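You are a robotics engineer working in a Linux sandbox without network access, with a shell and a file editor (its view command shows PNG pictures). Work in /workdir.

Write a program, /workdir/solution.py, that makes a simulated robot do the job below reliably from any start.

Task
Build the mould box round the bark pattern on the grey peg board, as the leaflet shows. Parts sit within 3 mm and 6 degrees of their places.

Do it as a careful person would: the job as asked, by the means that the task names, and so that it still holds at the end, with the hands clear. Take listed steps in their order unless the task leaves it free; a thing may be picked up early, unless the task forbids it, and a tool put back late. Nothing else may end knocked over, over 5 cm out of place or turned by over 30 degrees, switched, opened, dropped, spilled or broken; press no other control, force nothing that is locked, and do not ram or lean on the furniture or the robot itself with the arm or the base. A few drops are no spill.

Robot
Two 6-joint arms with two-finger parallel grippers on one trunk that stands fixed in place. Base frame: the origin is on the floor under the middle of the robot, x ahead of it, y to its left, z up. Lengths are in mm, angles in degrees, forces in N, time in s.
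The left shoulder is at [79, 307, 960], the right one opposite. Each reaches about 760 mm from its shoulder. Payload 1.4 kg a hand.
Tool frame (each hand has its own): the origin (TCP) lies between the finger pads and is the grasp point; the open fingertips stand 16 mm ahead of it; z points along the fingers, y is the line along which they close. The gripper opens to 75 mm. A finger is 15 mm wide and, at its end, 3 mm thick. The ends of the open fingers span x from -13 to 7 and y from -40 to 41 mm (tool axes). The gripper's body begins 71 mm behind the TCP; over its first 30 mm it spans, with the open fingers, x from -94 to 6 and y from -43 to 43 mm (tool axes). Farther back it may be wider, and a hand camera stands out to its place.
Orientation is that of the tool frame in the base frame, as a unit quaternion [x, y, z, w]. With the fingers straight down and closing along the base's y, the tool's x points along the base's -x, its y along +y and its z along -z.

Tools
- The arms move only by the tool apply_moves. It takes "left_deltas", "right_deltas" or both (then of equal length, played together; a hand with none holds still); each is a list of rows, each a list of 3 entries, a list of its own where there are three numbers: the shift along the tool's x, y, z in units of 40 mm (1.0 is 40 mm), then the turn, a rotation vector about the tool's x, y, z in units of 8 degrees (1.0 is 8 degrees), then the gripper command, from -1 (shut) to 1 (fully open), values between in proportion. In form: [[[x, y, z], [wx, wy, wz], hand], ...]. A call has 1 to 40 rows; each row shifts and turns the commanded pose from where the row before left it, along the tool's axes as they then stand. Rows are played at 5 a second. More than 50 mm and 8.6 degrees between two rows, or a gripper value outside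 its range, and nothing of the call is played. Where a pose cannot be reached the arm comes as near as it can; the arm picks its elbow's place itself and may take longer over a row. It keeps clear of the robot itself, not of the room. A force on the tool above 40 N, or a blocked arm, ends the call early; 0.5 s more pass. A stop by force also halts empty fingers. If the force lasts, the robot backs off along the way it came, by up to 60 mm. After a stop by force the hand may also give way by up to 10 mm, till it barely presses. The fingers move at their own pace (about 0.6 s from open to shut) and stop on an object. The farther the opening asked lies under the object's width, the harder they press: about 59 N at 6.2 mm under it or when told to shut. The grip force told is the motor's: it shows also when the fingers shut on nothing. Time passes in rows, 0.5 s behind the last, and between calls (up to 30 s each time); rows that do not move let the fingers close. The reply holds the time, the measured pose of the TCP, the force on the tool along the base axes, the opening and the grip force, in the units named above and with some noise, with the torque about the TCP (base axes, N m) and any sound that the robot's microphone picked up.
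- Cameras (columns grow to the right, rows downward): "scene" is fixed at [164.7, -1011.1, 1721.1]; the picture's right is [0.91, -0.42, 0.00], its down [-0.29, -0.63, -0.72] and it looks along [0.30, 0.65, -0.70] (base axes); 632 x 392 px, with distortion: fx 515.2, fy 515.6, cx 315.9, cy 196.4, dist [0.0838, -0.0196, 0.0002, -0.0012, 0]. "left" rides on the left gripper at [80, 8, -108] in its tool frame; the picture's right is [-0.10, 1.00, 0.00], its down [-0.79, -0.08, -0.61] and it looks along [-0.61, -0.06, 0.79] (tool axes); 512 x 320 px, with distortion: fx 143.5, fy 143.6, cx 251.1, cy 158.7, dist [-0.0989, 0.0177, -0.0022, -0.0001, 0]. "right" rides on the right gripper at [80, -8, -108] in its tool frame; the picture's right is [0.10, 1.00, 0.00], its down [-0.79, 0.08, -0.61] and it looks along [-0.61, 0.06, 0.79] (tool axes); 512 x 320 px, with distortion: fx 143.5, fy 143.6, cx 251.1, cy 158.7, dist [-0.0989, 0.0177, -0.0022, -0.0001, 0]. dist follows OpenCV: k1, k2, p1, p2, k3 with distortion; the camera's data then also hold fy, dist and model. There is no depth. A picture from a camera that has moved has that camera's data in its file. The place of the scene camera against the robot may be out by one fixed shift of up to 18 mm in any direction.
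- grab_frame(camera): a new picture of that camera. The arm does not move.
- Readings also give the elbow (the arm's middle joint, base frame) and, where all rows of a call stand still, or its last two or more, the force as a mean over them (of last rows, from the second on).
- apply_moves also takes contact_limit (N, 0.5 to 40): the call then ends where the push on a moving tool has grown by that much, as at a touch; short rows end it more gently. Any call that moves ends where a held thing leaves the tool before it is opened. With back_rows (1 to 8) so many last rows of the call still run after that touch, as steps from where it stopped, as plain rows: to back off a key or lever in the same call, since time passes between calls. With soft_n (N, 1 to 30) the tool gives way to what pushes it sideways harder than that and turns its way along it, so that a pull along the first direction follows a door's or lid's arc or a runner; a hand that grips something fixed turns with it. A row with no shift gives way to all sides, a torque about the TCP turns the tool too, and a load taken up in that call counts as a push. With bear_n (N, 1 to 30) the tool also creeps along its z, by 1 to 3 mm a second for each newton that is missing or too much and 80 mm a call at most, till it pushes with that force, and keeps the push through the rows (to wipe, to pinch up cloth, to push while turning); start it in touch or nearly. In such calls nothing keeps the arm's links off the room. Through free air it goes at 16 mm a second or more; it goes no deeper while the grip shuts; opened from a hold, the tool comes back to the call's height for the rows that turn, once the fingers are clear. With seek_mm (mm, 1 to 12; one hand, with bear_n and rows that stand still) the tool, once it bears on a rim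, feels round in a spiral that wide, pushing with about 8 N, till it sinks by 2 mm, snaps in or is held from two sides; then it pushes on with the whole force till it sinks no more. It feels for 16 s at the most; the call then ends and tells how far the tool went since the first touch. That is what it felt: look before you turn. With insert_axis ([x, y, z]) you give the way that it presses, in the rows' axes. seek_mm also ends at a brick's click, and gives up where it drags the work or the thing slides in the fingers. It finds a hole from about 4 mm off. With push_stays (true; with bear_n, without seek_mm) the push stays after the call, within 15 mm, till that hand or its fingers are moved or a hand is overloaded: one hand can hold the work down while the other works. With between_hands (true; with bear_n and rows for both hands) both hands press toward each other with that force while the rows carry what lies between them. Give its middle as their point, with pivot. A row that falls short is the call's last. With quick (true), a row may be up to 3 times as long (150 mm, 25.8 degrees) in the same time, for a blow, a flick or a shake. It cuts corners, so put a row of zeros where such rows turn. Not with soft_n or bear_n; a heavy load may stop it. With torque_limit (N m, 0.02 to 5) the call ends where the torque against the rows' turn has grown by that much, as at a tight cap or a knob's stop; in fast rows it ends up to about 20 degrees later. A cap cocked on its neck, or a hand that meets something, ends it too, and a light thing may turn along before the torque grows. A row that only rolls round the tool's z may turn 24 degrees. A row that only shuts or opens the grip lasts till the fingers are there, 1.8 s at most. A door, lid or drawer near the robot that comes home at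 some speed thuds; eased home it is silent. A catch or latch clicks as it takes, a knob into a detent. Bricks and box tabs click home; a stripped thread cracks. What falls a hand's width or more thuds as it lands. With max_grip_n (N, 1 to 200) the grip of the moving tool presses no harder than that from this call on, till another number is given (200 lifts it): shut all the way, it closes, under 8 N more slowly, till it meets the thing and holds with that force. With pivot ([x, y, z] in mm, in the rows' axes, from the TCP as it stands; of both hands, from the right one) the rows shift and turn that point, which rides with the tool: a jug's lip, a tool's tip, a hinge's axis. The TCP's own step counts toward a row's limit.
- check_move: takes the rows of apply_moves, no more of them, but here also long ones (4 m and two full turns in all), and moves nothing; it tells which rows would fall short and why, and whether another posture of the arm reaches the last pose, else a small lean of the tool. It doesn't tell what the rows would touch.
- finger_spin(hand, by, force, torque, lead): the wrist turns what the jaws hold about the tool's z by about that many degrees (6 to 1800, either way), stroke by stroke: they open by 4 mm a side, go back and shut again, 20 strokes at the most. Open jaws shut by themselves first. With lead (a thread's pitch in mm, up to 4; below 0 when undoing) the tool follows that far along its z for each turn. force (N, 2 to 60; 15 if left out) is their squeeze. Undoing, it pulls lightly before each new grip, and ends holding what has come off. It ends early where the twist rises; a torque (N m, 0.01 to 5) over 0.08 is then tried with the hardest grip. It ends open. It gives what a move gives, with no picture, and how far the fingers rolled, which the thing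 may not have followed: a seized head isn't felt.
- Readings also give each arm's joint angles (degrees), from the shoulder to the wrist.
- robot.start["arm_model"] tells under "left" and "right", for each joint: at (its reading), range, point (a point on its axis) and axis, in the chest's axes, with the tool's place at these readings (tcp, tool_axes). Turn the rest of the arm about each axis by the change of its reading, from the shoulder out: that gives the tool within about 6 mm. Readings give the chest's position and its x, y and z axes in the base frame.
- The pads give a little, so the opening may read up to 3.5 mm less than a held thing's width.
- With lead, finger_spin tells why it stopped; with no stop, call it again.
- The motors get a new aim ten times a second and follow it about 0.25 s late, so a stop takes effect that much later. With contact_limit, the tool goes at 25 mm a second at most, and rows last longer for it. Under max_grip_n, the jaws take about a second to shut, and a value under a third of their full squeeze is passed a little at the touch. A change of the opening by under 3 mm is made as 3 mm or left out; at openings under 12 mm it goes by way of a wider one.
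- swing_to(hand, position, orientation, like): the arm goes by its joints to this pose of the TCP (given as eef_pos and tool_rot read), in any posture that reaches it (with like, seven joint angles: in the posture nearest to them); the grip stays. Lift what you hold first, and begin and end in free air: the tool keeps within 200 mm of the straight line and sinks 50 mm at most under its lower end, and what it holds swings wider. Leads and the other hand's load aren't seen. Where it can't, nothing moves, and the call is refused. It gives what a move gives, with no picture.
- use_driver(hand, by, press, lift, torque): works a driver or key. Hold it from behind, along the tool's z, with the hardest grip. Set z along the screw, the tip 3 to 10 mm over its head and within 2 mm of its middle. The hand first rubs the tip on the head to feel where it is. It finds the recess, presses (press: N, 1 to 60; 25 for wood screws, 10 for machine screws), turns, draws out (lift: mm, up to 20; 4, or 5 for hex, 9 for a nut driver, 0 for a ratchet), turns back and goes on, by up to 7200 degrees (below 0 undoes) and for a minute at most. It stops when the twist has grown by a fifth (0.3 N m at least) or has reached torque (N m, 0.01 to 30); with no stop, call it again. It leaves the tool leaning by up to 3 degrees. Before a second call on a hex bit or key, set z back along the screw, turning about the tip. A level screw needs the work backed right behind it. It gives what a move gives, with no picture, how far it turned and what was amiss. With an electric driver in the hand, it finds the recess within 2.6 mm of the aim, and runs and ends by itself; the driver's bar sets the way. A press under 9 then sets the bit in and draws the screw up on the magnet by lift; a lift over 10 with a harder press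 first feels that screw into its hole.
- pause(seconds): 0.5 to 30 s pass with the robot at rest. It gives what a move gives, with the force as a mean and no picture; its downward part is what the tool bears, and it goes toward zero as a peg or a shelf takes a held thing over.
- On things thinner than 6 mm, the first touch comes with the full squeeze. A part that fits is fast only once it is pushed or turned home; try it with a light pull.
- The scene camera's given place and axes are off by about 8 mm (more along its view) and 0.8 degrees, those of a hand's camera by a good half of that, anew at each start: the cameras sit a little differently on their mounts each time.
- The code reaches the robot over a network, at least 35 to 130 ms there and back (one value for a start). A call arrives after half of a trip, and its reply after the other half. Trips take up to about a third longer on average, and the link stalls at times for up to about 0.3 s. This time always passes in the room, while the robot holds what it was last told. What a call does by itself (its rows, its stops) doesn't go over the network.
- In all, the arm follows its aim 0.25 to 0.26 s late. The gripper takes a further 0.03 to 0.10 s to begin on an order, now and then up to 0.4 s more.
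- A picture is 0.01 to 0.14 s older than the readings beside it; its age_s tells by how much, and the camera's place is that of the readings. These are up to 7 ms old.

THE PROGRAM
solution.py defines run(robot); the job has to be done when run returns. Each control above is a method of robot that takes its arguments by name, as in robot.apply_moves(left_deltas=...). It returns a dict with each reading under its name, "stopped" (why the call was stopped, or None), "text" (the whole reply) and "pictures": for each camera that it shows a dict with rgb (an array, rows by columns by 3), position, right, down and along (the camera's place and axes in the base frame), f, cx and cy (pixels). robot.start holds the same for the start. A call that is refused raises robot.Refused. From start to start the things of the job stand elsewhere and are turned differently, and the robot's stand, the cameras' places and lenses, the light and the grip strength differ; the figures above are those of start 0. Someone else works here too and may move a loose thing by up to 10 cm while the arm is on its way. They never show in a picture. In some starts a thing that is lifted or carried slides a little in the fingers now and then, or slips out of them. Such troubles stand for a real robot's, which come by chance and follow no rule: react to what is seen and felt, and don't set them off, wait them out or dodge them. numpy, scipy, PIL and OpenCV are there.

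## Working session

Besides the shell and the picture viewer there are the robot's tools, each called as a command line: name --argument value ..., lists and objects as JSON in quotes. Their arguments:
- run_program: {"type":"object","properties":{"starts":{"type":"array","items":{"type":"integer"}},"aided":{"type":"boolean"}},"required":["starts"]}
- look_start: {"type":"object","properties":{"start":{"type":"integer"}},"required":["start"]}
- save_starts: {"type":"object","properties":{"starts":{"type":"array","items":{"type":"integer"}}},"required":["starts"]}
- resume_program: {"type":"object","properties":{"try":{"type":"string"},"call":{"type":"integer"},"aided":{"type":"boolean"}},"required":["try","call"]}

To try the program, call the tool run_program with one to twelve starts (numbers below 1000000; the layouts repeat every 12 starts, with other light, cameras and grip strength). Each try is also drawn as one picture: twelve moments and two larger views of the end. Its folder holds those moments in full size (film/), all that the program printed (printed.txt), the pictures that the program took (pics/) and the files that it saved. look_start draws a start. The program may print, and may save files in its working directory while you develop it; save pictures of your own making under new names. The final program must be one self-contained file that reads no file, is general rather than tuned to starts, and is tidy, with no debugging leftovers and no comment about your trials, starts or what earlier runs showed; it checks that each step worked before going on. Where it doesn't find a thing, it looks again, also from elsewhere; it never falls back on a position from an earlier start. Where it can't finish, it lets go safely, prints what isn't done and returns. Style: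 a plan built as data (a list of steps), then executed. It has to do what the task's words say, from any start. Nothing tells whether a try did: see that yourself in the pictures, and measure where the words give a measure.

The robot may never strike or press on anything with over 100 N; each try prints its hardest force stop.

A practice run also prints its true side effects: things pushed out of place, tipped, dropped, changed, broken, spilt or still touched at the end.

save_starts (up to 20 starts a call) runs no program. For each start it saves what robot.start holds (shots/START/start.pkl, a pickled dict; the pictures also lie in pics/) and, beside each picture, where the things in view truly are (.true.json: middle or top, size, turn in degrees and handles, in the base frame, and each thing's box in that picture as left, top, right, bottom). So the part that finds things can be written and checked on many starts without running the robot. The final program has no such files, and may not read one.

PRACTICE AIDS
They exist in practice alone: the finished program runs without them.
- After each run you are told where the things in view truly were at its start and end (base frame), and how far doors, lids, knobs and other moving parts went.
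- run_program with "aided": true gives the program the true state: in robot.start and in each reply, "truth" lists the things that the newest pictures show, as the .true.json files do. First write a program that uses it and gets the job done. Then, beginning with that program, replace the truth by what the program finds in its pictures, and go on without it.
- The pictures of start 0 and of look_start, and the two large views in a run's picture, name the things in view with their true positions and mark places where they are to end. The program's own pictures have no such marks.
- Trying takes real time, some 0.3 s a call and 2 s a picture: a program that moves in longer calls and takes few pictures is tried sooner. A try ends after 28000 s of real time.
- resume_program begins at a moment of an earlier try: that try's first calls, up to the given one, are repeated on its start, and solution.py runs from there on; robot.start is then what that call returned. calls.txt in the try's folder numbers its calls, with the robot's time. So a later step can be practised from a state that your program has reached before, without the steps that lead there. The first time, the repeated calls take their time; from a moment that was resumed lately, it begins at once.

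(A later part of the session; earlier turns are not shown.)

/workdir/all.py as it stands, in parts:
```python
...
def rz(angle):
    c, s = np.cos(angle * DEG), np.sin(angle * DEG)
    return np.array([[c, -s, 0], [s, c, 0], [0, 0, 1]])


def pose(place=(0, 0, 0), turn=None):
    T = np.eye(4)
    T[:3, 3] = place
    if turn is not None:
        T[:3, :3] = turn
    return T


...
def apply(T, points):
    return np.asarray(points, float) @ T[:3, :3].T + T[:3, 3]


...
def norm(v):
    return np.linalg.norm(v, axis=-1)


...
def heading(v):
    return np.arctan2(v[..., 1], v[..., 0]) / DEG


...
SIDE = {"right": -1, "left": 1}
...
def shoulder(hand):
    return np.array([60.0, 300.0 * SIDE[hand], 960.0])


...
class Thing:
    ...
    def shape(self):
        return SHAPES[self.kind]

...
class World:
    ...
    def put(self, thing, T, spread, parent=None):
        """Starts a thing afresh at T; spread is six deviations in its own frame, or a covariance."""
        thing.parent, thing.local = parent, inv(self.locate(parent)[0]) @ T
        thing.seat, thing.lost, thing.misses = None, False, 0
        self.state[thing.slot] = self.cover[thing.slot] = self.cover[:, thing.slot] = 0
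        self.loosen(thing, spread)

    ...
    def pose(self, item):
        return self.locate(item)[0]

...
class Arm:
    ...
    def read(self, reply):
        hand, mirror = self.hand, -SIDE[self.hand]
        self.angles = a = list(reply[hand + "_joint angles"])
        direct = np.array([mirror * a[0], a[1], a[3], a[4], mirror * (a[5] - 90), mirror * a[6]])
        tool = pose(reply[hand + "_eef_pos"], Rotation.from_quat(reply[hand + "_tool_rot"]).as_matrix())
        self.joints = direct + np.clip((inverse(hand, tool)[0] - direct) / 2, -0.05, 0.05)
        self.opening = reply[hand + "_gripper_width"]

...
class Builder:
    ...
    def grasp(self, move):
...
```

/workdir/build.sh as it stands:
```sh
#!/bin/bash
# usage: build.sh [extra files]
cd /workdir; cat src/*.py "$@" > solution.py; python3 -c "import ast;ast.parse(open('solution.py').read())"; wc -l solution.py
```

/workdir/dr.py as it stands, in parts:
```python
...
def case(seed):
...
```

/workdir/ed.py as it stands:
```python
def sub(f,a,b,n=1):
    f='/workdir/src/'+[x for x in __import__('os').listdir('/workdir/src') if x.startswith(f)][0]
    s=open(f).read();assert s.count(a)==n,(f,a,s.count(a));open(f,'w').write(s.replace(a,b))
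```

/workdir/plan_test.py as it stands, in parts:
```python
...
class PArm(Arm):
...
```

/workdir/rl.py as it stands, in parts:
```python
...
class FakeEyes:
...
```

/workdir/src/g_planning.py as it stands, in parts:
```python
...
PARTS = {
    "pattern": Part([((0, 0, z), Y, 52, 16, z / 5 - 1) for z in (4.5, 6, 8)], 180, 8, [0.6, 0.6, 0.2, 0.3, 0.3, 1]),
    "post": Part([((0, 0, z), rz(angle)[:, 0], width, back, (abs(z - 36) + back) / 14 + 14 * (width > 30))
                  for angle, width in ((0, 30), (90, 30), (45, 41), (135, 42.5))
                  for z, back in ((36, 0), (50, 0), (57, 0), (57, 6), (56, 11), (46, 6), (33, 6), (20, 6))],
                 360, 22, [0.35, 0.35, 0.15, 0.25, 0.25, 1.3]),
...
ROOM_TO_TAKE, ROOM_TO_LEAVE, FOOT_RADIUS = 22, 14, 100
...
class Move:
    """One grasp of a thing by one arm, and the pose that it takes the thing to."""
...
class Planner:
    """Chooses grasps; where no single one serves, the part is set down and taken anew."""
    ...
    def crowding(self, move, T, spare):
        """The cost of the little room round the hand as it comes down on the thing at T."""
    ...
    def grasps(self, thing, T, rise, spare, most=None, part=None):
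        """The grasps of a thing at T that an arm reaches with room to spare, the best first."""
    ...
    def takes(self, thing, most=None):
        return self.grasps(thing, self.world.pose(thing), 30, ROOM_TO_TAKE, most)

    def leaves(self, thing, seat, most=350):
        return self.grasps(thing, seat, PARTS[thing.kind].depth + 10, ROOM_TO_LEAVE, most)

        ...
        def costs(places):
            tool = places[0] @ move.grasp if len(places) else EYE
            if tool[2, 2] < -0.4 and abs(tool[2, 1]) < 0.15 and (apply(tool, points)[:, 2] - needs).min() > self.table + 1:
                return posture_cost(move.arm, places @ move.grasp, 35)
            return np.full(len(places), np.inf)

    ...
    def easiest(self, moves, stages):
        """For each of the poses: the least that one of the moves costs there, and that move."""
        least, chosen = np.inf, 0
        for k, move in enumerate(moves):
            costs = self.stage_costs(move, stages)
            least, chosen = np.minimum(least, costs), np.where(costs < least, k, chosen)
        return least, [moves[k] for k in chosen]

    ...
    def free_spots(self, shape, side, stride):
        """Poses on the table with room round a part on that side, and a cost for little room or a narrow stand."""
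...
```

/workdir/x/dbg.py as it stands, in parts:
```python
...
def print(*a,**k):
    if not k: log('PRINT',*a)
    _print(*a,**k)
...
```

```bash
cd /workdir && cat src/j_job.py
```

```text
# -------------------------------------------------------------------------- building

# For each kind of part: what it sits on, and its poses there.
SEATS = {
    "pattern": ("board", [pose([0, 0, BOARD_TOP])]),
    "post": ("board", [pose([*peg, BOARD_TOP], rz(90 * k)) for k, peg in enumerate(PEGS)]),
    "notched wall": ("board", [pose([x, 0, BOARD_TOP], rz(90)) for x in (-70, 70)]),
    "long wall": ("board", [pose([0, y, BOARD_TOP]) for y in (-50, 50)]),
    "bridge": ("board", [pose([0, 0, BOARD_TOP + NOTCH_BOTTOM - LUG])]),
    "sprue pin": ("bridge", [pose([SPRUE_HOLE, 0, 21 - PIN_NECK])]),
    "vent pin": ("bridge", [pose([VENT_HOLE, 0, 21 - PIN_NECK])]),
}
# Where the hands look over the table from: x, y, z, yaw and pitch.
SURVEY = {"right": [(320, -130, 950, 10, 0), (390, -40, 950, 75, 15), (500, -130, 940, -15, 22), (580, -290, 940, 10, 28),
                    (380, -280, 950, 50, 0), (320, -480, 950, -10, 0), (500, -490, 940, -35, 22), (410, -230, 940, -70, 15)],
          "left": [(330, 110, 950, -10, 0), (390, 30, 950, -85, 15), (520, 80, 940, -10, 28), (540, 230, 950, -10, 24),
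                   (350, 250, 960, -30, 0), (410, 160, 950, 50, 15)]}
AIMS = [(0, 0)] * 3 + [(1, 0), (-1, 0), (0, 1), (0, -1), (1.5, 1.5), (-1.5, -1.5), (1.5, -1.5), (-1.5, 1.5)]
SLIDE_PRESS = 14
SQUEEZE = np.diag(np.square([0, 0.3, 0, 0.4, 0, 0.4]))


class Stuck(Exception):
    """There is no way to go on."""


def differs(A, B, shift, turn):
    change = untwist(inv(A) @ B)
    return norm(change[:3]) > shift or norm(change[3:]) > turn


class Builder:
    """The plan's actions.  Each returns True if it has nothing left to do, and else makes one move."""

    def __init__(self, robot):
        self.world = World()
        for kind, looks in LOOKS.items():
            for _ in range(looks.count):
                self.world.add(kind)
        self.arms = [Arm(robot, self.world, hand) for hand in SIDE]
        self.eyes = Eyes(robot, self.world, self.arms)
        self.finder, self.traffic, self.board = Finder(self.eyes), Traffic(self.eyes), self.world.things[0]
        self.calibrated, self.doubted, self.given_up, self.missed_at = [], set(), set(), {}
        self.held, self.jammed, self.inspected = None, False, False
        self.berth, self.drags = EYE, 0

    def planner(self):
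        return Planner(self.eyes)

    def seated(self):
        return sum(thing.seat is not None for thing in self.world.things)

    # ---- looking

    def tour(self, stops, *focus):
        """Takes a picture at each stop; gives the views, and what each of them shows."""
        views, seen = [], []
        for arm, goal in stops:
            self.traffic.travel(arm, goal)
            seen.append(self.eyes.look([arm], *focus))
            views.append(self.eyes.views[-1])
        return views, seen

    def stops_round(self, thing):
        point = apply(self.world.pose(thing), thing.shape.middle)
        arm = self.held.arm if self.held else min(self.arms, key=lambda arm: norm(point - shoulder(arm.hand)))
        yaws = heading(point - shoulder(arm.hand)) + np.array([-65, 0, 65])
        places = [np.clip(point - 80 * rz(yaw)[:, 0], [250, -520, 890], [590, 250, 890]) for yaw in yaws]
        return [(arm, pose(place, downward(yaw, 8))) for place, yaw in zip(places, yaws)]

    def stops_over_table(self, shift):
        return [(arm, pose(np.add(stop[:3], shift), downward(*stop[3:]))) for arm in self.arms for stop in SURVEY[arm.hand]]

    def missing(self):
        return [thing for thing in self.world.things if thing.lost and thing not in self.given_up]

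    def find(self):
        """Looks for what is missing: round where it was, then all over the table, then from other places."""
        if not self.missing():
            return True
        known, views = [thing for thing in self.missing() if thing.votes is not None], []
        rounds = [[stop for thing in known for stop in self.stops_round(thing)],
                  self.stops_over_table((0, 0, 0)), self.stops_over_table((-35, 40, -25))]
        for stops in filter(len, rounds):
            views += self.tour(stops)[0]
            for arm in self.arms:
                if arm not in self.calibrated and self.finder.calibrate([view for view in views if view.arm is arm], self.board):
                    self.calibrated.append(arm)
                    self.finder.refine([view for view in views if view.arm in self.calibrated], self.board)
            for kind in LOOKS if len(self.calibrated) == len(self.arms) else ():
                hints = [self.world.pose(thing) for thing in known if thing.kind == kind and thing.lost]
                seats = self.open_seats(kind) if hints and kind in SEATS else []
                self.finder.find(views, kind, hints + seats, fallen=bool(hints) or stops is rounds[-1])
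            if not self.missing():
                return False
        self.given_up.update(self.missing())

    def expect(self, *things):
        """Looks with the working hand, and with the watching one; fails unless the things are about where they should be."""
        seen = self.eyes.look(self.traffic.on_duty, self.board, *things)
        for thing in things:
            if thing.lost or seen.get(thing) is False:
                thing.lost, self.missed_at[thing] = not thing.held, self.world.pose(thing)[:3, 3]
                raise Failure(f"the {thing.kind} is not where it was")

    def inspect(self):
        """Looks at the box from three sides; a part that does not show in its seat has to be found again."""
        if self.inspected:
            return True
        parts = [thing for thing in self.world.of_kind(*SEATS) if thing.kind != "pattern"]  # the box hides the pattern
        looks = self.tour(self.stops_round(self.board), self.board, *parts)[1]
        self.inspected = True
        for thing in parts:
            verdicts = [seen.get(thing) for seen in looks]
            unseen = verdicts.count(False) > 1 and True not in verdicts
            if unseen or not self.sits(thing, self.world.pose(thing.parent) @ thing.seat):
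                thing.seat, thing.lost = None, True

    # ---- taking and leaving

    def approach(self, move, spare):
        """Brings the fingers to their place at a thing, looking twice on the way.

        A thing that was missed and then found in the same place just shows badly from here.
        """
        arm, thing, world = move.arm, move.thing, self.world
        planned = world.pose(thing) @ move.grasp
        confirmed = thing in self.missed_at and norm(self.missed_at.pop(thing) - world.pose(thing)[:3, 3]) < 4

        def look():
            if confirmed:
                self.eyes.look([arm], self.board, thing)
            else:
                self.expect(thing)

        def tool(height):
            goal = world.pose(thing) @ move.grasp
            if differs(planned, goal, 15, 10) and "pin" not in thing.kind or differs(planned, goal, 15, 45):
                raise Failure(f"the {thing.kind} does not lie as it seemed to")
            return raised(goal, height)

        self.traffic.clear_for(arm)
        self.traffic.rise(arm)
        arm.grip = grip_for(move.width + spare)
        self.traffic.travel(arm, planned)
        look()
        arm.line(arm.eased(tool(38)))
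        look()
        arm.line(tool(2), step=10)
        arm.settle(tool(0), within=0.9, upward=0.7)

    def grasp(self, move):
        arm, thing = move.arm, move.thing
        self.approach(move, ROOM_TO_TAKE)
        arm.open_to(0)
        if not move.width - 4.5 < arm.opening < move.width + 2:
            arm.open_to(move.width + ROOM_TO_TAKE)
            thing.lost = True
            arm.setbacks.append(arm.tool)
            raise Failure(f"the fingers did not close on the {thing.kind}")

    def pick(self, move):
        """Takes a thing up; the pads centre it and line it up, the rest stays as it stood."""
        arm, thing = move.arm, move.thing
        self.grasp(move)
        off = untwist(self.world.relative(thing, arm)[0] @ move.grasp) * [1, 0, 1, 0, 1, 0]
        local = twist(off) @ inv(move.grasp)
        self.world.put(thing, arm.tool @ local, seen_from(local, in_hand(1.0, 0.9) + SQUEEZE), arm)
        arm.load, self.held, self.jammed = thing, move, False
        arm.line(raised(arm.tool, 30), step=6)
        self.expect(thing)

    def release(self, T, parent=None):
        """Lets go of the held thing, which comes to rest at T."""
        arm, thing = self.held.arm, self.held.thing
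        arm.relax()
        arm.open_to(arm.opening + ROOM_TO_LEAVE)
        arm.load, self.held, self.inspected = None, None, False
        self.world.put(thing, T, [1, 1, 2, 1, 1, 1.5], parent)
        arm.line(arm.eased(raised(arm.tool, 40)), step=8)
        self.expect(thing)

    def insert(self, base, seat):
        """Lowers the held part into a seat of the base; where it meets the rim, it looks and aims anew."""
        arm, thing, world = self.held.arm, self.held.thing, self.world
        mouth, planned = PARTS[thing.kind].depth, inv(thing.local)

        def tool(height, aside=(0, 0)):
            return world.pose(base) @ shifted(seat, [*aside, height]) @ inv(thing.local)

        def check():
            self.expect(self.board, base, thing)
            if differs(planned, inv(thing.local), 4, 4 if "pin" not in thing.kind else 8):
                raise Failure(f"the {thing.kind} has slid in the fingers")

        def sinks_to(height, aside):
            arm.line(tool(height, aside), step=4, learn=False)
            return (inv(seat) @ world.relative(thing, base)[0])[2, 3] < max(height + 6, 3.5 if mouth < 30 else 8)

        self.traffic.travel(arm, tool(mouth + 10))
        self.traffic.watch([tool(mouth + 7), tool(0)])
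        check()
        for aside in AIMS:
            arm.line(tool(mouth + 7, aside), step=8)
            check()
            arm.line(tool(mouth + 4, aside), step=8)
            arm.settle(tool(mouth + 4, aside), thing.local[:3, 3])
            went_in = all(sinks_to(height, aside) for height in [mouth - d for d in (11, 26) if d < mouth] + [-9])
            world.loosen(self.board, on_table(0.4, 0.2))
            world.loosen(thing, self.eyes.slack(thing, 0.5))
            if went_in:
                return self.release(world.pose(base) @ seat, base)
            self.eyes.look(self.traffic.on_duty, thing, self.board)
            arm.relax()
        self.jammed = True
        arm.setbacks.append(arm.tool)
        raise Failure(f"the {thing.kind} does not go in")

    def set_down(self, target):
        """Lowers the held thing till the table bears it; from higher up if it is not seen where it should hang."""
        arm, thing = self.held.arm, self.held.thing
        planned = inv(thing.local)
        self.traffic.travel(arm, target @ planned)
        self.traffic.watch([raised(target @ planned, 40), target @ planned])
        self.eyes.look(self.traffic.on_duty, thing)
        if differs(planned, inv(thing.local), 4, 8):
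            raise Failure(f"the {thing.kind} has slid in the fingers")
        goal, clear = target @ inv(thing.local), 45 if thing.misses else 5
        arm.line(raised(goal, clear + 1), step=10)
        arm.settle(raised(goal, clear), thing.local[:3, 3], within=1.0)
        for height in range(clear - 11, -30, -10):
            arm.line(raised(goal, height), step=3, learn=False)
            if arm.tool[2, 3] > goal[2, 3] + height + 3.5:
                break
        self.release(shifted(target, (self.world.pose(thing) - target)[:3, 3] * [1, 1, 0]))

    def recover(self):
        """After a failure: finds out whether the held thing is still in the fingers."""
        for arm in self.arms:
            if arm.adrift:
                arm.anchor()
                if watcher := self.traffic.watcher:
                    watcher.setbacks.append(watcher.tool)
        if self.held:
            arm, thing = self.held.arm, self.held.thing
            arm.send([], rest=3)
            if arm.opening < self.held.width - 4.5:
                self.world.put(thing, self.world.pose(thing), np.ones(6))
                arm.load, self.held, thing.lost = None, None, True
                self.traffic.rise(arm)
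                arm.open_to(FULL_OPENING)

    # ---- bringing the board within reach

    def draw_near(self):
        """Draws the board to a berth if the hands cannot reach its seats, and first clears the way for it."""
        now = self.world.pose(self.board)
        if not self.held and not self.drags and differs(self.berth, now, 12, 6):
            wanted = [(kind, self.open_seats(kind)) for kind, (base, _) in SEATS.items() if base == "board"]
            self.berth, self.drags = self.planner().berth(self.board, wanted), 7
        if self.drags > 1 and differs(self.berth, now, 6, 3):
            self.drags -= 1
            planner = self.planner()
            points, barring = planner.swept(self.board, self.berth)
            barring = [thing for thing in barring if thing in planner.loose_parts()]
            if self.held or barring:
                return self.carry_out(planner.onward(self.held, [], False) if self.held else planner.clear_away(barring, points))
            if (move := planner.handle(self.board, self.berth)) is not NO_MOVE:
                return self.drag(move)
        if self.drags:
            self.berth, self.drags = now, 0
        return True

    def drag(self, move):
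        """Draws the board over the table by a peg, a short way at a time."""
        arm, board, world = move.arm, self.board, self.world
        self.grasp(move)
        try:
            for _ in range(12):
                now, before = world.pose(board), arm.tool
                if not differs(move.target, now, 2, 1):
                    break
                rest = untwist(inv(now) @ move.target)
                part = min(1, 14 / norm([*rest[:2], 1.5 * rest[5]]))
                arm.line(between(now, move.target, part) @ move.grasp, step=4, learn=False)
                T = arm.tool @ inv(before) @ now
                world.put(board, pose([*T[:2, 3], world.table], rz(heading(T[:3, 0]))), on_table(2.5, 2))
                self.expect(board)
        finally:
            arm.relax()
            arm.open_to(move.width + ROOM_TO_TAKE)
            world.loosen(board, on_table(1.5, 1))
        self.traffic.rise(arm)
        self.expect(board)

    def slide(self, move):
        """Draws a flat part over the table with the fingertips on its top; it trails them, so it is then sought anew."""
        arm, thing = move.arm, move.thing
        self.approach(move, 0)
        now = self.world.pose(thing)
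        path = [raised(now @ move.grasp, -depth) for depth in np.linspace(0, SLIDE_PRESS, 5)]
        path += [raised(between(now, move.target, part) @ move.grasp, -SLIDE_PRESS) for part in np.linspace(0, 1, 30)]
        path += [raised(path[-1], height) for height in (0, 8, 16, 30, SLIDE_PRESS + 30)]
        self.world.put(thing, between(now, move.target, 0.8), on_table(5, 5))
        thing.lost = True
        arm.follow(arm.joints_for(np.array(path)), learn=False)

    # ---- mounting

    def open_seats(self, kind):
        base, seats = SEATS[kind]
        taken = [thing.seat[:3, 3] for thing in self.world.of_kind(kind) if thing.seat is not None]
        return [self.world.pose(self.world.of_kind(base)[0]) @ seat for seat in seats
                if not any(norm(seat[:2, 3] - other[:2]) < 5 for other in taken)]

    def sits(self, thing, seat):
        middle, T = pose(thing.shape.middle), self.world.pose(thing)
        off = untwist(inv(seat @ middle) @ T @ middle)
        return norm(off[:3]) < 3.5 and norm(off[3:5]) < 5 and abs(off[5]) < 4 + PARTS[thing.kind].play[5]

    def mount(self, kind):
        """Brings the parts of a kind into their seats, in any order."""
        world, part = self.world, PARTS[kind]
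        base = world.of_kind(SEATS[kind][0])[0]
        loose = [thing for thing in world.of_kind(kind) if thing.seat is None and thing.stands]
        for thing, seat in product(loose, self.open_seats(kind)):
            T = min(seat @ part.same, key=lambda T: norm(untwist(inv(T) @ world.pose(thing))[3:]))
            if self.sits(thing, T):
                world.put(thing, world.pose(thing), [1, 1, 1.5, 0.7, 0.7, 1.2], base)
                world.fasten(thing, inv(world.pose(base)) @ T, part.play)
        loose, seats = [thing for thing in loose if thing.seat is None], self.open_seats(kind)
        if not seats:
            return True
        if not base.stands or not loose and not self.held:
            raise Stuck(f"a {kind if base.stands else base.kind} cannot be found")
        planner = self.planner()
        if self.held:
            sure = not self.jammed and self.held.thing.misses < 3 and self.held.thing.kind == kind
            return self.carry_out(planner.onward(self.held, self.open_seats(self.held.thing.kind), sure), base)
        above_board = self.board.shape.bulk[None] + [[0, 0, 0], [0, 0, 99]]
        strays = [thing for thing in loose if distance(world.pose(thing)[None, :3, 3], world.pose(self.board), above_board) < 0]
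        move = planner.next_move(strays or loose, seats)
        if move is NO_MOVE and (slide := cheapest([planner.slide(thing) for thing in loose])) is not NO_MOVE:
            return self.slide(slide)
        if move is NO_MOVE:
            move = planner.make_way(strays or loose, seats)
        if move is NO_MOVE and not self.doubted.issuperset(loose):
            self.doubted.update(loose)
            for thing in loose:
                thing.lost = True
            raise Failure(f"no hand can take the {kind} as it seems to lie")
        self.carry_out(move, base)

    def carry_out(self, move, base=None):
        if move is NO_MOVE:
            raise Stuck("no hand has a way to go on")
        seat = inv(self.world.pose(base)) @ move.target
        if not self.held:
            self.pick(move)
        if move.seats:
            self.insert(base, seat)
        else:
            self.set_down(move.target)

    def finish(self):
        """Sets down what is still held, and takes the hands away."""
        for _ in range(3):
            try:
                self.recover()
                if self.held:
                    move = self.planner().onward(self.held, [], False)
                    if move is not NO_MOVE:
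                        self.set_down(move.target)
                return self.traffic.clear_for(None)
            except Failure as failure:
                print(failure)


# -------------------------------------------------------------------------- the plan


@dataclass
class Step:
    name: str
    action: object
    arguments: tuple = ()


PLAN = [
    Step("find the board and the parts", Builder.find),
    Step("have the board within reach", Builder.draw_near),
    Step("set the bark pattern on its pins", Builder.mount, ("pattern",)),
    Step("set the four posts on their pegs", Builder.mount, ("post",)),
    Step("slide the notched walls into the grooves", Builder.mount, ("notched wall",)),
    Step("slide the long walls into the grooves", Builder.mount, ("long wall",)),
    Step("lay the bridge in the notches", Builder.mount, ("bridge",)),
    Step("put the sprue pin in the red hole", Builder.mount, ("sprue pin",)),
    Step("put the vent pin in the yellow hole", Builder.mount, ("vent pin",)),
    Step("check the box from three sides", Builder.inspect),
]
PATIENCE = 30


def execute(plan, builder):
    """Always works on the first step that is not done, so a step that comes undone is taken up again.

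    Gives the steps that are left when there is no way on, or when the box has not grown for too long.
    """
    left, failed, spent = plan, False, Counter()
    while spent[builder.seated()] < PATIENCE:
        spent[builder.seated()] += 2 if failed else 1
        try:
            if failed:
                builder.recover()
            left, failed = plan, False
            while left[0].action(builder, *left[0].arguments):
                left = left[1:]
                if not left:
                    return left
        except Failure as failure:
            print(f"Setback: {failure}.")
            failed = True
        except Stuck as reason:
            print(f"Stopping: {reason}.")
            break
    return left


def run(robot):
    builder = Builder(robot)
    for arm in builder.arms:
        arm.swing(PARK[arm.hand])
    left = execute(PLAN, builder)
    builder.finish()
    print("Not done: " + "; ".join(step.name for step in left) + "." if left else "The mould box is built.")
```

```bash
cd /workdir && cat dr.py && cat rl.py | head -70 && cat x/inj.py && cat ev.sh && cat ed.py
```

```text
"""planning after drops: dr.py seed.."""
from rl import *
BERTHS={2:(506,64,15),4:(586,45,24),6:(537,-47,-57)}
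KINDS=['post','post','post','sprue pin','vent pin','notched wall','long wall','bridge']
def case(seed):
    rng=np.random.default_rng(seed);L=seed%12;kind=KINDS[(seed//12+seed)%8];w=world_for('r%d'%L);B=w.of_kind('board')[0]
    if L in BERTHS: w.put(B,pose([*BERTHS[L][:2],740],rz(BERTHS[L][2])),[1]*6)
    for k,(bs,sts) in SEATS.items():
        base=w.of_kind(bs)[0];things=list(rng.permutation(w.of_kind(k)));sts=[sts[i] for i in rng.permutation(len(sts))]
        n=len(things)-(k==kind)
        for t,s in list(zip(things,sts))[:n]: w.put(t,w.pose(base)@s,[1]*6,base);t.seat=t.local
        if k==kind: t=things[-1];seat=w.pose(base)@sts[-1];break
    sh=t.shape;start=w.pose(t)[:2,3]
    sides=[s for s in LOOKS[kind].sides if sh.resting(s)[1][2]<=1.3*sh.resting(s)[1][:2].min()]
    for i in range(5000):
        T=pose([*start+rng.normal(size=2)*(45+i/30),740],rz(rng.uniform(0,360)))@sh.resting(sides[rng.integers(len(sides))])[0]
        P=apply(T,sh.skin)
        if P[:,0].min()>250 and P[:,1].max()<w.end and all(distance(P,w.pose(o),o.shape.bulk[None]).min()>2 for o in w.things if o is not t): break
    w.put(t,T,[1]*6);return L,w,t,seat,rng
def solve(seed):
    L,w,t,seat,rng=case(seed);T=w.pose(t);c=apply(T,t.shape.middle);arms=[PArm(w,h) for h in SIDE];out=[];t0=time.time()
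    pit=lambda tl:np.degrees(np.arctan2(-tl[2,0],-tl[2,2]));res='LOOP'
    for n in range(8):
        p=Planner(FakeEyes(w,arms,280));m=p.next_move([t],[seat]);pre=''
        if m is NO_MOVE: m=p.slide(t);pre='='
        if m is NO_MOVE: m=p.make_way([t],[seat]);pre='~'
        if m is NO_MOVE: res='FAIL takes %d'%len(p.takes(t));break
        out.append('%s%s%.0f>%.0f/%.0f'%(pre,m.arm.hand[0],pit(w.pose(m.thing)@m.grasp),pit(m.target@m.grasp),m.cost))
        if m.seats: res='ok';break
        s=4 if pre=='=' else 1.2;c2=pose([*apply(m.target,m.thing.shape.middle)[:2],0])
        w.put(m.thing,c2@twist(rng.normal(size=6)*[s,s,0,0,0,s])@inv(c2)@m.target,[1]*6)
    h=min(SIDE,key=lambda h:norm(c-shoulder(h)));ax=T[:3,2 if 'wall' not in t.kind and t.kind!='bridge' else 0]
    print(seed,'L%d'%L,t.kind,'(%.0f,%.0f) r%.0f ax%.0f'%(*c[:2],norm((c-shoulder(h))[:2]),wrapped(heading(ax)-heading(c-shoulder(h)),180)),res,' '.join(out),'%.0fs'%(time.time()-t0),flush=True)
if __name__=='__main__':
    for s in sys.argv[1:]: solve(int(s))
"""planning on random layouts: rl.py first last | rl.py r N.. (real layouts)"""
from plan_test import *
def random_world(seed):
    rng=np.random.default_rng(seed);w=World();U=rng.uniform;ty=U(-22,8)
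    def add(k,T): w.add(k);w.put(w.things[-1],T,[1]*6)
    def place(k,f,reach=720):
        for _ in range(3000):
            x,y,yaw=f();T=pose([x,y,740],rz(yaw));sh=SHAPES[k]
            P=apply(T,sh.skin)*[1,1,0]+[0,0,748]
            if min(norm((T[:3,3]-shoulder(h))[:2]) for h in SIDE)>reach or P[:,0].min()<250: continue
            if all(distance(P,w.pose(b),b.shape.bulk[None]+[[0,0,-30],[0,0,0]]).min()>19 and distance(apply(w.pose(b),b.shape.skin)*[1,1,0]+[0,0,748],T,sh.bulk[None]).min()>19 for b in w.things): add(k,T);return T
        raise Failure()
    def rack():
        a=U(-22,3);r=U(495,535);return 60+r*np.cos(a*DEG),300+r*np.sin(a*DEG),90+ty+U(-15,10)
    R=place('rack',rack)
    place('board',lambda:(U(350,630),U(-180,40),ty+90*rng.integers(2)+U(-15,25)))
    for k,x in zip(['notched wall','long wall']*2,(-75,-25,25,75)): add(k,R@pose([x,0,6],rz(90)))
    K=place('pin block',lambda:(U(380,545),U(-450,-120),-90+U(-30,20)));add('vent pin',K@pose([30,0,5]))
    place('pattern',lambda:(U(340,545),U(-100,350),U(0,180)),490)
    place('bridge',lambda:(U(280,670),U(-480,0),90*rng.integers(2)+ty+U(-10,15)),650)
    for _ in range(4): place('post',lambda:(U(260,760),U(-530,0),U(0,360)))
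    place('sprue pin',lambda:(U(320,700),U(-520,-20),0),660)
    w.end=max(apply(w.pose(t),t.shape.corners)[:,1].max() for t in w.things)+max(8,U(-10,60))
    return w
class FakeEyes:
    def __init__(s,w,arms,x0): s.world,s.arms,s.x0=w,arms,x0
    def bare(s,P): return (P[:,0]>s.x0)&(P[:,1]<s.world.end)
    def table_end(s): return s.world.end
ENDS=[276,284,482,328,458,328,378,432,282,282,296,274]
def full(w,x0=300):
    arms=[PArm(w,h) for h in SIDE];B=w.of_kind('board')[0];out=[];pl=lambda:Planner(FakeEyes(w,arms,x0))
    pit=lambda tl:np.degrees(np.arctan2(-tl[2,0],-tl[2,2]))
    T=w.pose(B);b=pl().berth(B,[(k,[T@x for x in sts]) for k,(bs,sts) in SEATS.items() if bs=='board']);ok=True
    if differs(T,b,4,2):
        for _ in range(5):
            p=pl();P,bar=p.swept(B,b)
            if not bar: break
            m=p.clear_away(bar,P[::9])
            if m is NO_MOVE: out.append('CLEARFAIL');ok=False;break
            out.append('~%s/%.0f'%(m.thing.kind[:3],m.cost));w.put(m.thing,m.target,[1]*6)
        m=pl().handle(B,b);out.append('drag(%.0f,%.0f,%.0f)/%.0f'%(*(b-T)[:2,3],untwist(inv(T)@b)[5],m.cost));ok&=m is not NO_MOVE
        w.put(B,b,[1]*6)
    for kind,(bs,sts) in SEATS.items():
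        base=w.of_kind(bs)[0];seats=[w.pose(base)@x for x in sts]
        for n in range(4*len(seats)+3):
            p=pl();things=[t for t in w.of_kind(kind) if t.parent is None]
            if not things or not seats: break
            m=p.next_move(things,seats);pre=''
            if m is NO_MOVE and (m:=p.slide(things[0])) is not NO_MOVE: pre='=';out.append('(%.0f,%.0f,%.0f)'%(*(m.target-w.pose(m.thing))[:2,3],untwist(inv(w.pose(m.thing))@m.target)[5]))
            if m is NO_MOVE: m=p.make_way(things,seats);pre='~'
            if m is not NO_MOVE and m.thing.kind=='post' and m.width>35: pre='^'
            if m is NO_MOVE:
                f=p.without(p.loose_parts())
                out.append('%s FAIL(%s|%s)'%(kind,[len(f.takes(t)) for t in things],[len(f.leaves(things[0],s)) for s in seats]));ok=False
                for t,x in zip(things,seats): w.put(t,x,[1]*6,base);t.seat=t.local
                break
            out.append('%s%s%s%s%.0f/%.0f'%(pre,m.thing.kind[:1+2*len(pre)],m.arm.hand[0].upper(),'' if m.seats else '*%.0f>'%pit(w.pose(m.thing)@m.grasp),pit(m.target@m.grasp),m.cost))
            w.put(m.thing,m.target,[1]*6,base if m.seats else None)
            if m.seats: m.thing.seat=m.thing.local
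            seats=[x for x in seats if not m.seats or norm(apply(x,m.thing.shape.middle)-apply(m.target,m.thing.shape.middle))>5]
        else: ok=False;out.append('LOOP')
    return ok,out
def world_for(a):
    if a[0]=='r': w=tw(int(a[1:]));w.end=ENDS[int(a[1:])];return w
    for k in range(9):
        try: return random_world(int(a)+1000*k)
        except Failure: pass
if __name__=='__main__':
    for a in sys.argv[1:]:
        t0=time.time();w=world_for(a);T=w.pose(w.of_kind('board')[0]);ok,out=full(w)


# ======== development only: lets parts fall in practice, to try the recovery
INJ=dict(plan=None,armed=None,count=Counter(),dropped=[])
GROUPS=[['post','post','notched wall','long wall','pattern'],['bridge','sprue pin','vent pin','sprue pin','vent pin']]
def _plan():
    rng=np.random.default_rng(int(np.asarray(TAP.start['pictures']['scene']['rgb']).sum())%99991);INJ['rng']=rng
    INJ['plan']=[(k,int(rng.integers(LOOKS[k].count))) for k in (g[rng.integers(len(g))] for g in GROUPS)];log('PRINT injections',INJ['plan'])
def _picked(s,r,m):
    if INJ['plan'] is None: _plan()
    k=m.thing.kind;n=sum(t.seat is not None for t in s.world.of_kind(k))
    if (k,n) in INJ['plan']: INJ['plan'].remove((k,n));INJ['armed']=(m.arm,m.width,int(INJ['rng'].integers(3,8)));INJ['dropped'].append(m.thing)
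wrap(Builder,'pick',after=_picked)
def _moves(s,**k):
    f=Tap.__getattr__(s,'apply_moves')
    if INJ['armed'] and (key:=INJ['armed'][0].hand+'_deltas') in k:
        arm,width,n=INJ['armed'];INJ['armed']=None;z=[0,0,0]
        o=dict(f(**{key:k[key][:n]+[[z,z,grip_for(width+7)]]*2+[[z,z,-1]]*2}));o['stopped']='stopped: (practice drop) the held thing left the tool'
        log('   !! injected drop',arm.tool[:3,3]);return o
    return f(**k)
Tap.apply_moves=_moves
def _done(s,r,t,seat,play):
    if INJ['plan']==[] and all(t.seat is not None for t in INJ['dropped']) and s.of_kind(INJ['dropped'][-1].kind)[0].seat is not None: raise Stuck('(practice) all drops recovered')
wrap(World,'fasten',after=_done)
#!/bin/bash
# events of a run
grep -n "PICK\|SLID\|SEATED\|PRINT\|ONWARD\|votes\|STRAIN\|REFUSED\|!!\|BERTH\|cands\|ADOPT\| truth " runs/$1*/debug.txt | awk -F'[[ ]' '$2>50 || /BERTH|PICK/' | cut -c1-${2:-175}
def sub(f,a,b,n=1):
    f='/workdir/src/'+[x for x in __import__('os').listdir('/workdir/src') if x.startswith(f)][0]
    s=open(f).read();assert s.count(a)==n,(f,a,s.count(a));open(f,'w').write(s.replace(a,b))
```

```bash
cd /workdir && export OMP_NUM_THREADS=1 OPENBLAS_NUM_THREADS=1 && cp -r src src_bak8 && cat > t86.py <<'E'
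from dr import *
for seed in map(int,sys.argv[1:]):
    L,w,t,seat,rng=case(seed);T=w.pose(t);c=apply(T,t.shape.middle);arms=[PArm(w,h) for h in SIDE]
    p=Planner(FakeEyes(w,arms,280));tk=p.takes(t);lv=p.leaves(t,seat)
    h=min(SIDE,key=lambda h:norm(c-shoulder(h)))
    print(seed,t.kind,c.round(),'r',norm((c-shoulder(h))[:2]).round(),'takes',len(tk),'leaves',len(lv))
    ang=lambda m:round(float(np.degrees(np.arccos(np.clip(-m.grasp[2,2],-1,1)))))
    print('  takes (angle from axis-down, arm):',sorted({(ang(m),m.arm.hand[0]) for m in tk}))
    print('  leaves:',sorted({(ang(m),m.arm.hand[0]) for m in lv}))
E
(python3 t86.py 3 11 18 19 & python3 t86.py 25 26 34 4 12; wait)
```

```text
25 sprue pin [ 430. -542.  748.] r 442.0 takes 48 leaves 371
  takes (angle from axis-down, arm): [(80, 'r'), (85, 'r'), (90, 'r'), (95, 'r'), (100, 'r'), (105, 'r'), (110, 'r'), (115, 'r'), (120, 'r'), (125, 'r'), (130, 'r')]
  leaves: [(0, 'r'), (5, 'r'), (10, 'r'), (15, 'r'), (20, 'r'), (25, 'r'), (30, 'l'), (30, 'r'), (35, 'l'), (40, 'l'), (45, 'l'), (50, 'l'), (55, 'l'), (60, 'l'), (65, 'l')]
26 vent pin [ 567. -301.  745.] r 507.0 takes 0 leaves 315
  takes (angle from axis-down, arm): []
  leaves: [(15, 'l'), (20, 'l'), (25, 'l'), (30, 'l'), (35, 'l'), (35, 'r'), (40, 'l'), (40, 'r'), (45, 'l'), (45, 'r'), (50, 'l'), (50, 'r'), (55, 'l'), (55, 'r'), (60, 'l'), (60, 'r'), (65, 'r')]
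34 vent pin [ 525. -496.  745.] r 505.0 takes 52 leaves 299
  takes (angle from axis-down, arm): [(35, 'r'), (40, 'r'), (45, 'r'), (50, 'r'), (55, 'r'), (60, 'r'), (65, 'r'), (70, 'r'), (75, 'r'), (80, 'r'), (85, 'r'), (90, 'r'), (95, 'r'), (100, 'r')]
  leaves: [(0, 'r'), (5, 'r'), (10, 'r'), (15, 'r'), (20, 'r'), (25, 'r'), (30, 'r'), (35, 'l'), (40, 'l'), (45, 'l'), (50, 'l'), (55, 'l'), (60, 'l'), (65, 'l')]
4 vent pin [ 439. -220.  745.] r 388.0 takes 2 leaves 216
  takes (angle from axis-down, arm): [(115, 'r'), (120, 'r')]
  leaves: [(35, 'l'), (40, 'l'), (45, 'l'), (45, 'r'), (50, 'l'), (50, 'r'), (55, 'l'), (55, 'r'), (60, 'l'), (60, 'r'), (65, 'l'), (65, 'r')]
12 notched wall [580.  -2. 744.] r 599.0 takes 4 leaves 47
  takes (angle from axis-down, arm): [(90, 'l'), (90, 'r')]
  leaves: [(0, 'r'), (5, 'r'), (10, 'r'), (15, 'r'), (20, 'r'), (25, 'r'), (30, 'r'), (35, 'r'), (40, 'r'), (45, 'r'), (50, 'r'), (55, 'r'), (60, 'r')]
3 sprue pin [685. -43. 748.] r 675.0 takes 0 leaves 369
  takes (angle from axis-down, arm): []
  leaves: [(0, 'r'), (5, 'r'), (10, 'r'), (15, 'r'), (20, 'r'), (25, 'r'), (30, 'l'), (30, 'r'), (35, 'l'), (35, 'r'), (40, 'l'), (40, 'r'), (45, 'l'), (45, 'r'), (50, 'l'), (50, 'r'), (55, 'l'), (60, 'l'), (65, 'l')]
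11 sprue pin [ 299. -327.  748.] r 241.0 takes 57 leaves 361
  takes (angle from axis-down, arm): [(70, 'r'), (75, 'r'), (80, 'r'), (85, 'r'), (90, 'r'), (95, 'r'), (100, 'r'), (105, 'r'), (110, 'r'), (115, 'r'), (120, 'r'), (125, 'r')]
  leaves: [(0, 'r'), (5, 'r'), (10, 'r'), (15, 'r'), (20, 'r'), (25, 'r'), (30, 'r'), (35, 'l'), (35, 'r'), (40, 'l'), (45, 'l'), (50, 'l'), (55, 'l'), (60, 'l'), (65, 'l')]
18 sprue pin [ 576. -191.  748.] r 527.0 takes 0 leaves 390
  takes (angle from axis-down, arm): []
  leaves: [(20, 'r'), (25, 'r'), (30, 'l'), (30, 'r'), (35, 'l'), (35, 'r'), (40, 'l'), (40, 'r'), (45, 'l'), (45, 'r'), (50, 'l'), (50, 'r'), (55, 'l'), (55, 'r'), (60, 'l'), (60, 'r'), (65, 'l'), (65, 'r')]
19 vent pin [ 505. -245.  745.] r 448.0 takes 22 leaves 314
  takes (angle from axis-down, arm): [(85, 'r'), (90, 'r'), (95, 'r'), (100, 'r'), (105, 'r'), (110, 'r'), (115, 'r'), (120, 'r')]
  leaves: [(15, 'l'), (20, 'l'), (20, 'r'), (25, 'l'), (25, 'r'), (30, 'l'), (30, 'r'), (35, 'l'), (35, 'r'), (40, 'l'), (40, 'r'), (45, 'l'), (45, 'r'), (50, 'l'), (50, 'r'), (55, 'l'), (55, 'r'), (60, 'l'), (60, 'r'), (65, 'l'), (65, 'r')]
```

```bash
cd /workdir && export OMP_NUM_THREADS=1 OPENBLAS_NUM_THREADS=1 && python3 - <<'E'
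s=open('dr.py').read()
s=s.replace("    w.put(t,T,[1]*6);return L","    if 'pin' in kind: T=T@pose(turn=rz(heading(T[2,:3])))\n    w.put(t,T,[1]*6);return L")
open('dr.py','w').write(s)
E
(python3 dr.py 11 18 19 3 41 49 56 & python3 dr.py 25 26 34 4 33 48 55; wait)
```

```text
11 L11 sprue pin (299,-327) r241 ax-37 FAIL takes 57  4s
25 L1 sprue pin (430,-542) r442 ax-13 ok r19>19/18 l46>-35/11 6s
18 L6 sprue pin (576,-191) r527 ax-3 FAIL takes 26 =r25>25/3 =r25>25/3 21s
26 L2 vent pin (567,-301) r507 ax3 FAIL takes 30 =r15>15/8 18s
34 L10 vent pin (525,-496) r505 ax72 FAIL takes 52  2s
19 L7 vent pin (505,-245) r448 ax-31 FAIL takes 22  3s
3 L3 sprue pin (685,-43) r675 ax43 FAIL takes 0  1s
4 L4 vent pin (439,-220) r388 ax-59 FAIL takes 2  3s
41 L5 vent pin (334,-363) r281 ax-37 ok r-34>50/13 2s
33 L9 sprue pin (317,-126) r310 ax39 FAIL takes 141  4s
49 L1 notched wall (420,160) r386 ax85 ok l-25>65/29 l-30>60/11 13s
56 L8 vent pin (475,-421) r433 ax56 FAIL takes 20  3s
48 L0 vent pin (455,-364) r400 ax-71 FAIL takes 107 =r15>15/9 15s
55 L7 sprue pin (646,-65) r631 ax49 ok =r45>45/8 r34>34/22 r-16>65/9 17s
```

```bash
cd /workdir && export OMP_NUM_THREADS=1 OPENBLAS_NUM_THREADS=1 && cat > t87.py <<'E'
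from dr import *
for seed in map(int,sys.argv[1:]):
    L,w,t,seat,rng=case(seed);T=w.pose(t);arms=[PArm(w,h) for h in SIDE]
    p=Planner(FakeEyes(w,arms,280));takes=p.takes(t);leaves=p.leaves(t,seat);part=PARTS[t.kind]
    stages,room=zip(*(p.free_spots(t.shape,side,4) for side in part.sides));places=np.concatenate(stages)
    print(seed,t.kind,'stages',[len(s) for s in stages], 'T row z',T[2,:3].round(2),'stage',[s[0][2,:].round(2) for s in stages])
    best={(l.arm,l.family):l for l in sorted(leaves,key=lambda l:-l.cost)}
    nexts=[replace(l,thing=t,grasp=part.grasps[l.family]) for l in best.values()]
    onward,after=p.easiest(nexts,stages);there,take=p.easiest(takes,stages)
    print(' finite onward',np.isfinite(onward).sum(),'there',np.isfinite(there).sum(),'both',np.isfinite(onward+there).sum())
    print(' closing of takes',{tuple(m.grasp[:3,1].round(2)) for m in takes},' of nexts',{tuple(m.grasp[:3,1].round(2)) for m in nexts})
    tot=onward+there
    for k in np.argsort(tot)[:4]:
        print('  ',tot[k].round(1),places[k][:3,3].round(),p.crowding(take[k],places[k],ROOM_TO_LEAVE),p.crowding(after[k],places[k],ROOM_TO_TAKE),after[k].grasp[:3,3].round(1),after[k].grasp[:3,2].round(2))
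E
python3 t87.py 11 34 33
```

```text
11 sprue pin stages [748, 729] T row z [ 0.99 -0.    0.15] stage [array([ -0.99,   0.  ,   0.15, 743.07]), array([  0.99,   0.  ,   0.15, 743.07])]
 finite onward 248 there 396 both 0
 closing of takes {(np.float64(-0.0), np.float64(1.0), np.float64(0.0))}  of nexts {(np.float64(-0.0), np.float64(1.0), np.float64(0.0))}
   inf [ 305. -380.  743.] inf inf [-14.7   0.   68.5] [ 0.87  0.   -0.5 ]
   inf [ 306. -389.  743.] inf 0.21145897849742123 [-14.7   0.   68.5] [ 0.87  0.   -0.5 ]
   inf [ 310. -397.  743.] inf inf [-14.7   0.   68.5] [ 0.87  0.   -0.5 ]
   inf [ 315. -405.  743.] inf 1.9741490971631213 [-14.7   0.   68.5] [ 0.87  0.   -0.5 ]
34 vent pin stages [984, 985] T row z [ 0.99 -0.    0.1 ] stage [array([ -0.99,   0.  ,   0.1 , 741.63]), array([  0.99,   0.  ,   0.1 , 741.63])]
 finite onward 252 there 734 both 0
 closing of takes {(np.float64(0.0), np.float64(-1.0), np.float64(-0.0)), (np.float64(-0.0), np.float64(1.0), np.float64(0.0))}  of nexts {(np.float64(-0.0), np.float64(1.0), np.float64(0.0))}
   inf [ 306. -380.  742.] inf 0.43275848304784315 [-14.7   0.   68.5] [ 0.87  0.   -0.5 ]
   inf [ 307. -389.  742.] inf inf [-14.7   0.   68.5] [ 0.87  0.   -0.5 ]
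   inf [ 310. -397.  742.] inf 0.37119925069373694 [-14.7   0.   68.5] [ 0.87  0.   -0.5 ]
   inf [ 316. -404.  742.] inf inf [-14.7   0.   68.5] [ 0.87  0.   -0.5 ]
33 sprue pin stages [866, 850] T row z [0.99 0.   0.15] stage [array([ -0.99,   0.  ,   0.15, 743.07]), array([  0.99,   0.  ,   0.15, 743.07])]
 finite onward 434 there 692 both 0
 closing of takes {(np.float64(0.0), np.float64(-1.0), np.float64(-0.0)), (np.float64(-0.0), np.float64(1.0), np.float64(0.0))}  of nexts {(np.float64(-0.0), np.float64(1.0), np.float64(0.0))}
   inf [ 305. -380.  743.] inf inf [-13.9   0.   69.8] [ 0.82  0.   -0.57]
   inf [ 306. -389.  743.] inf inf [-13.9   0.   69.8] [ 0.82  0.   -0.57]
   inf [ 310. -397.  743.] inf inf [-13.9   0.   69.8] [ 0.82  0.   -0.57]
   inf [ 315. -405.  743.] inf inf [-5.1  0.  70.1] [ 0.64  0.   -0.77]
```

```bash
cd /workdir && export OMP_NUM_THREADS=1 OPENBLAS_NUM_THREADS=1 && python3 - <<'E'
from ed import sub
sub('g','''        self.grasps, self.widths, self.costs, self.families = map(np.array, zip(*grasps))
''','''        self.grasps, self.widths, self.costs, self.families = map(np.array, zip(*grasps))

    def kin(self, moves):
        """The moves, each with every grasp of its family."""
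        return [replace(move, grasp=grasp) for move in moves for grasp in self.grasps[self.families == move.family]]
''')
sub('g','''        nexts = [replace(leave, thing=thing, grasp=part.grasps[leave.family]) for leave in best.values()]
        turns = [Move(part.costs[g] / 2, thing, arm, part.grasps[g], part.widths[g])
''','''        nexts = part.kin(replace(leave, thing=thing) for leave in best.values())
        turns = [Move(part.costs[g] / 2, thing, arm, part.grasps[g], part.widths[g], g)
''')
sub('g','''self.easiest(nexts + [move for move in further if move.cost < np.inf], stages)''','''self.easiest(nexts + part.kin(move for move in further if move.cost < np.inf), stages)''')
E
./build.sh; (python3 dr.py 11 18 19 3 41 49 56 & python3 dr.py 25 26 34 4 33 48 55; wait)
```

```text
2366 solution.py
11 L11 sprue pin (299,-327) r241 ax-37 ok r6>6/17 l-16>65/9 5s
25 L1 sprue pin (430,-542) r442 ax-13 ok r19>19/16 l-16>65/9 6s
26 L2 vent pin (567,-301) r507 ax3 ok =r15>15/8 r-1>-1/19 r-19>65/11 19s
18 L6 sprue pin (576,-191) r527 ax-3 ok =r25>25/3 =r25>25/3 r21>21/16 l-16>65/9 21s
34 L10 vent pin (525,-496) r505 ax72 ok r19>19/20 l-19>65/11 4s
19 L7 vent pin (505,-245) r448 ax-31 ok r11>11/19 r-24>60/11 4s
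4 L4 vent pin (439,-220) r388 ax-59 ok r-31>-31/34 r-19>65/11 3s
3 L3 sprue pin (685,-43) r675 ax43 FAIL takes 0  1s
41 L5 vent pin (334,-363) r281 ax-37 ok r-34>50/13 2s
33 L9 sprue pin (317,-126) r310 ax39 ok l16>16/16 l-21>60/9 5s
49 L1 notched wall (420,160) r386 ax85 ok l-25>65/29 l-30>60/11 17s
48 L0 vent pin (455,-364) r400 ax-71 ok =r15>15/9 r9>9/19 l-19>65/11 16s
56 L8 vent pin (475,-421) r433 ax56 ok r-1>-1/20 l-19>65/11 4s
55 L7 sprue pin (646,-65) r631 ax49 ok =r45>45/8 r34>34/18 r-16>65/9 17s
```

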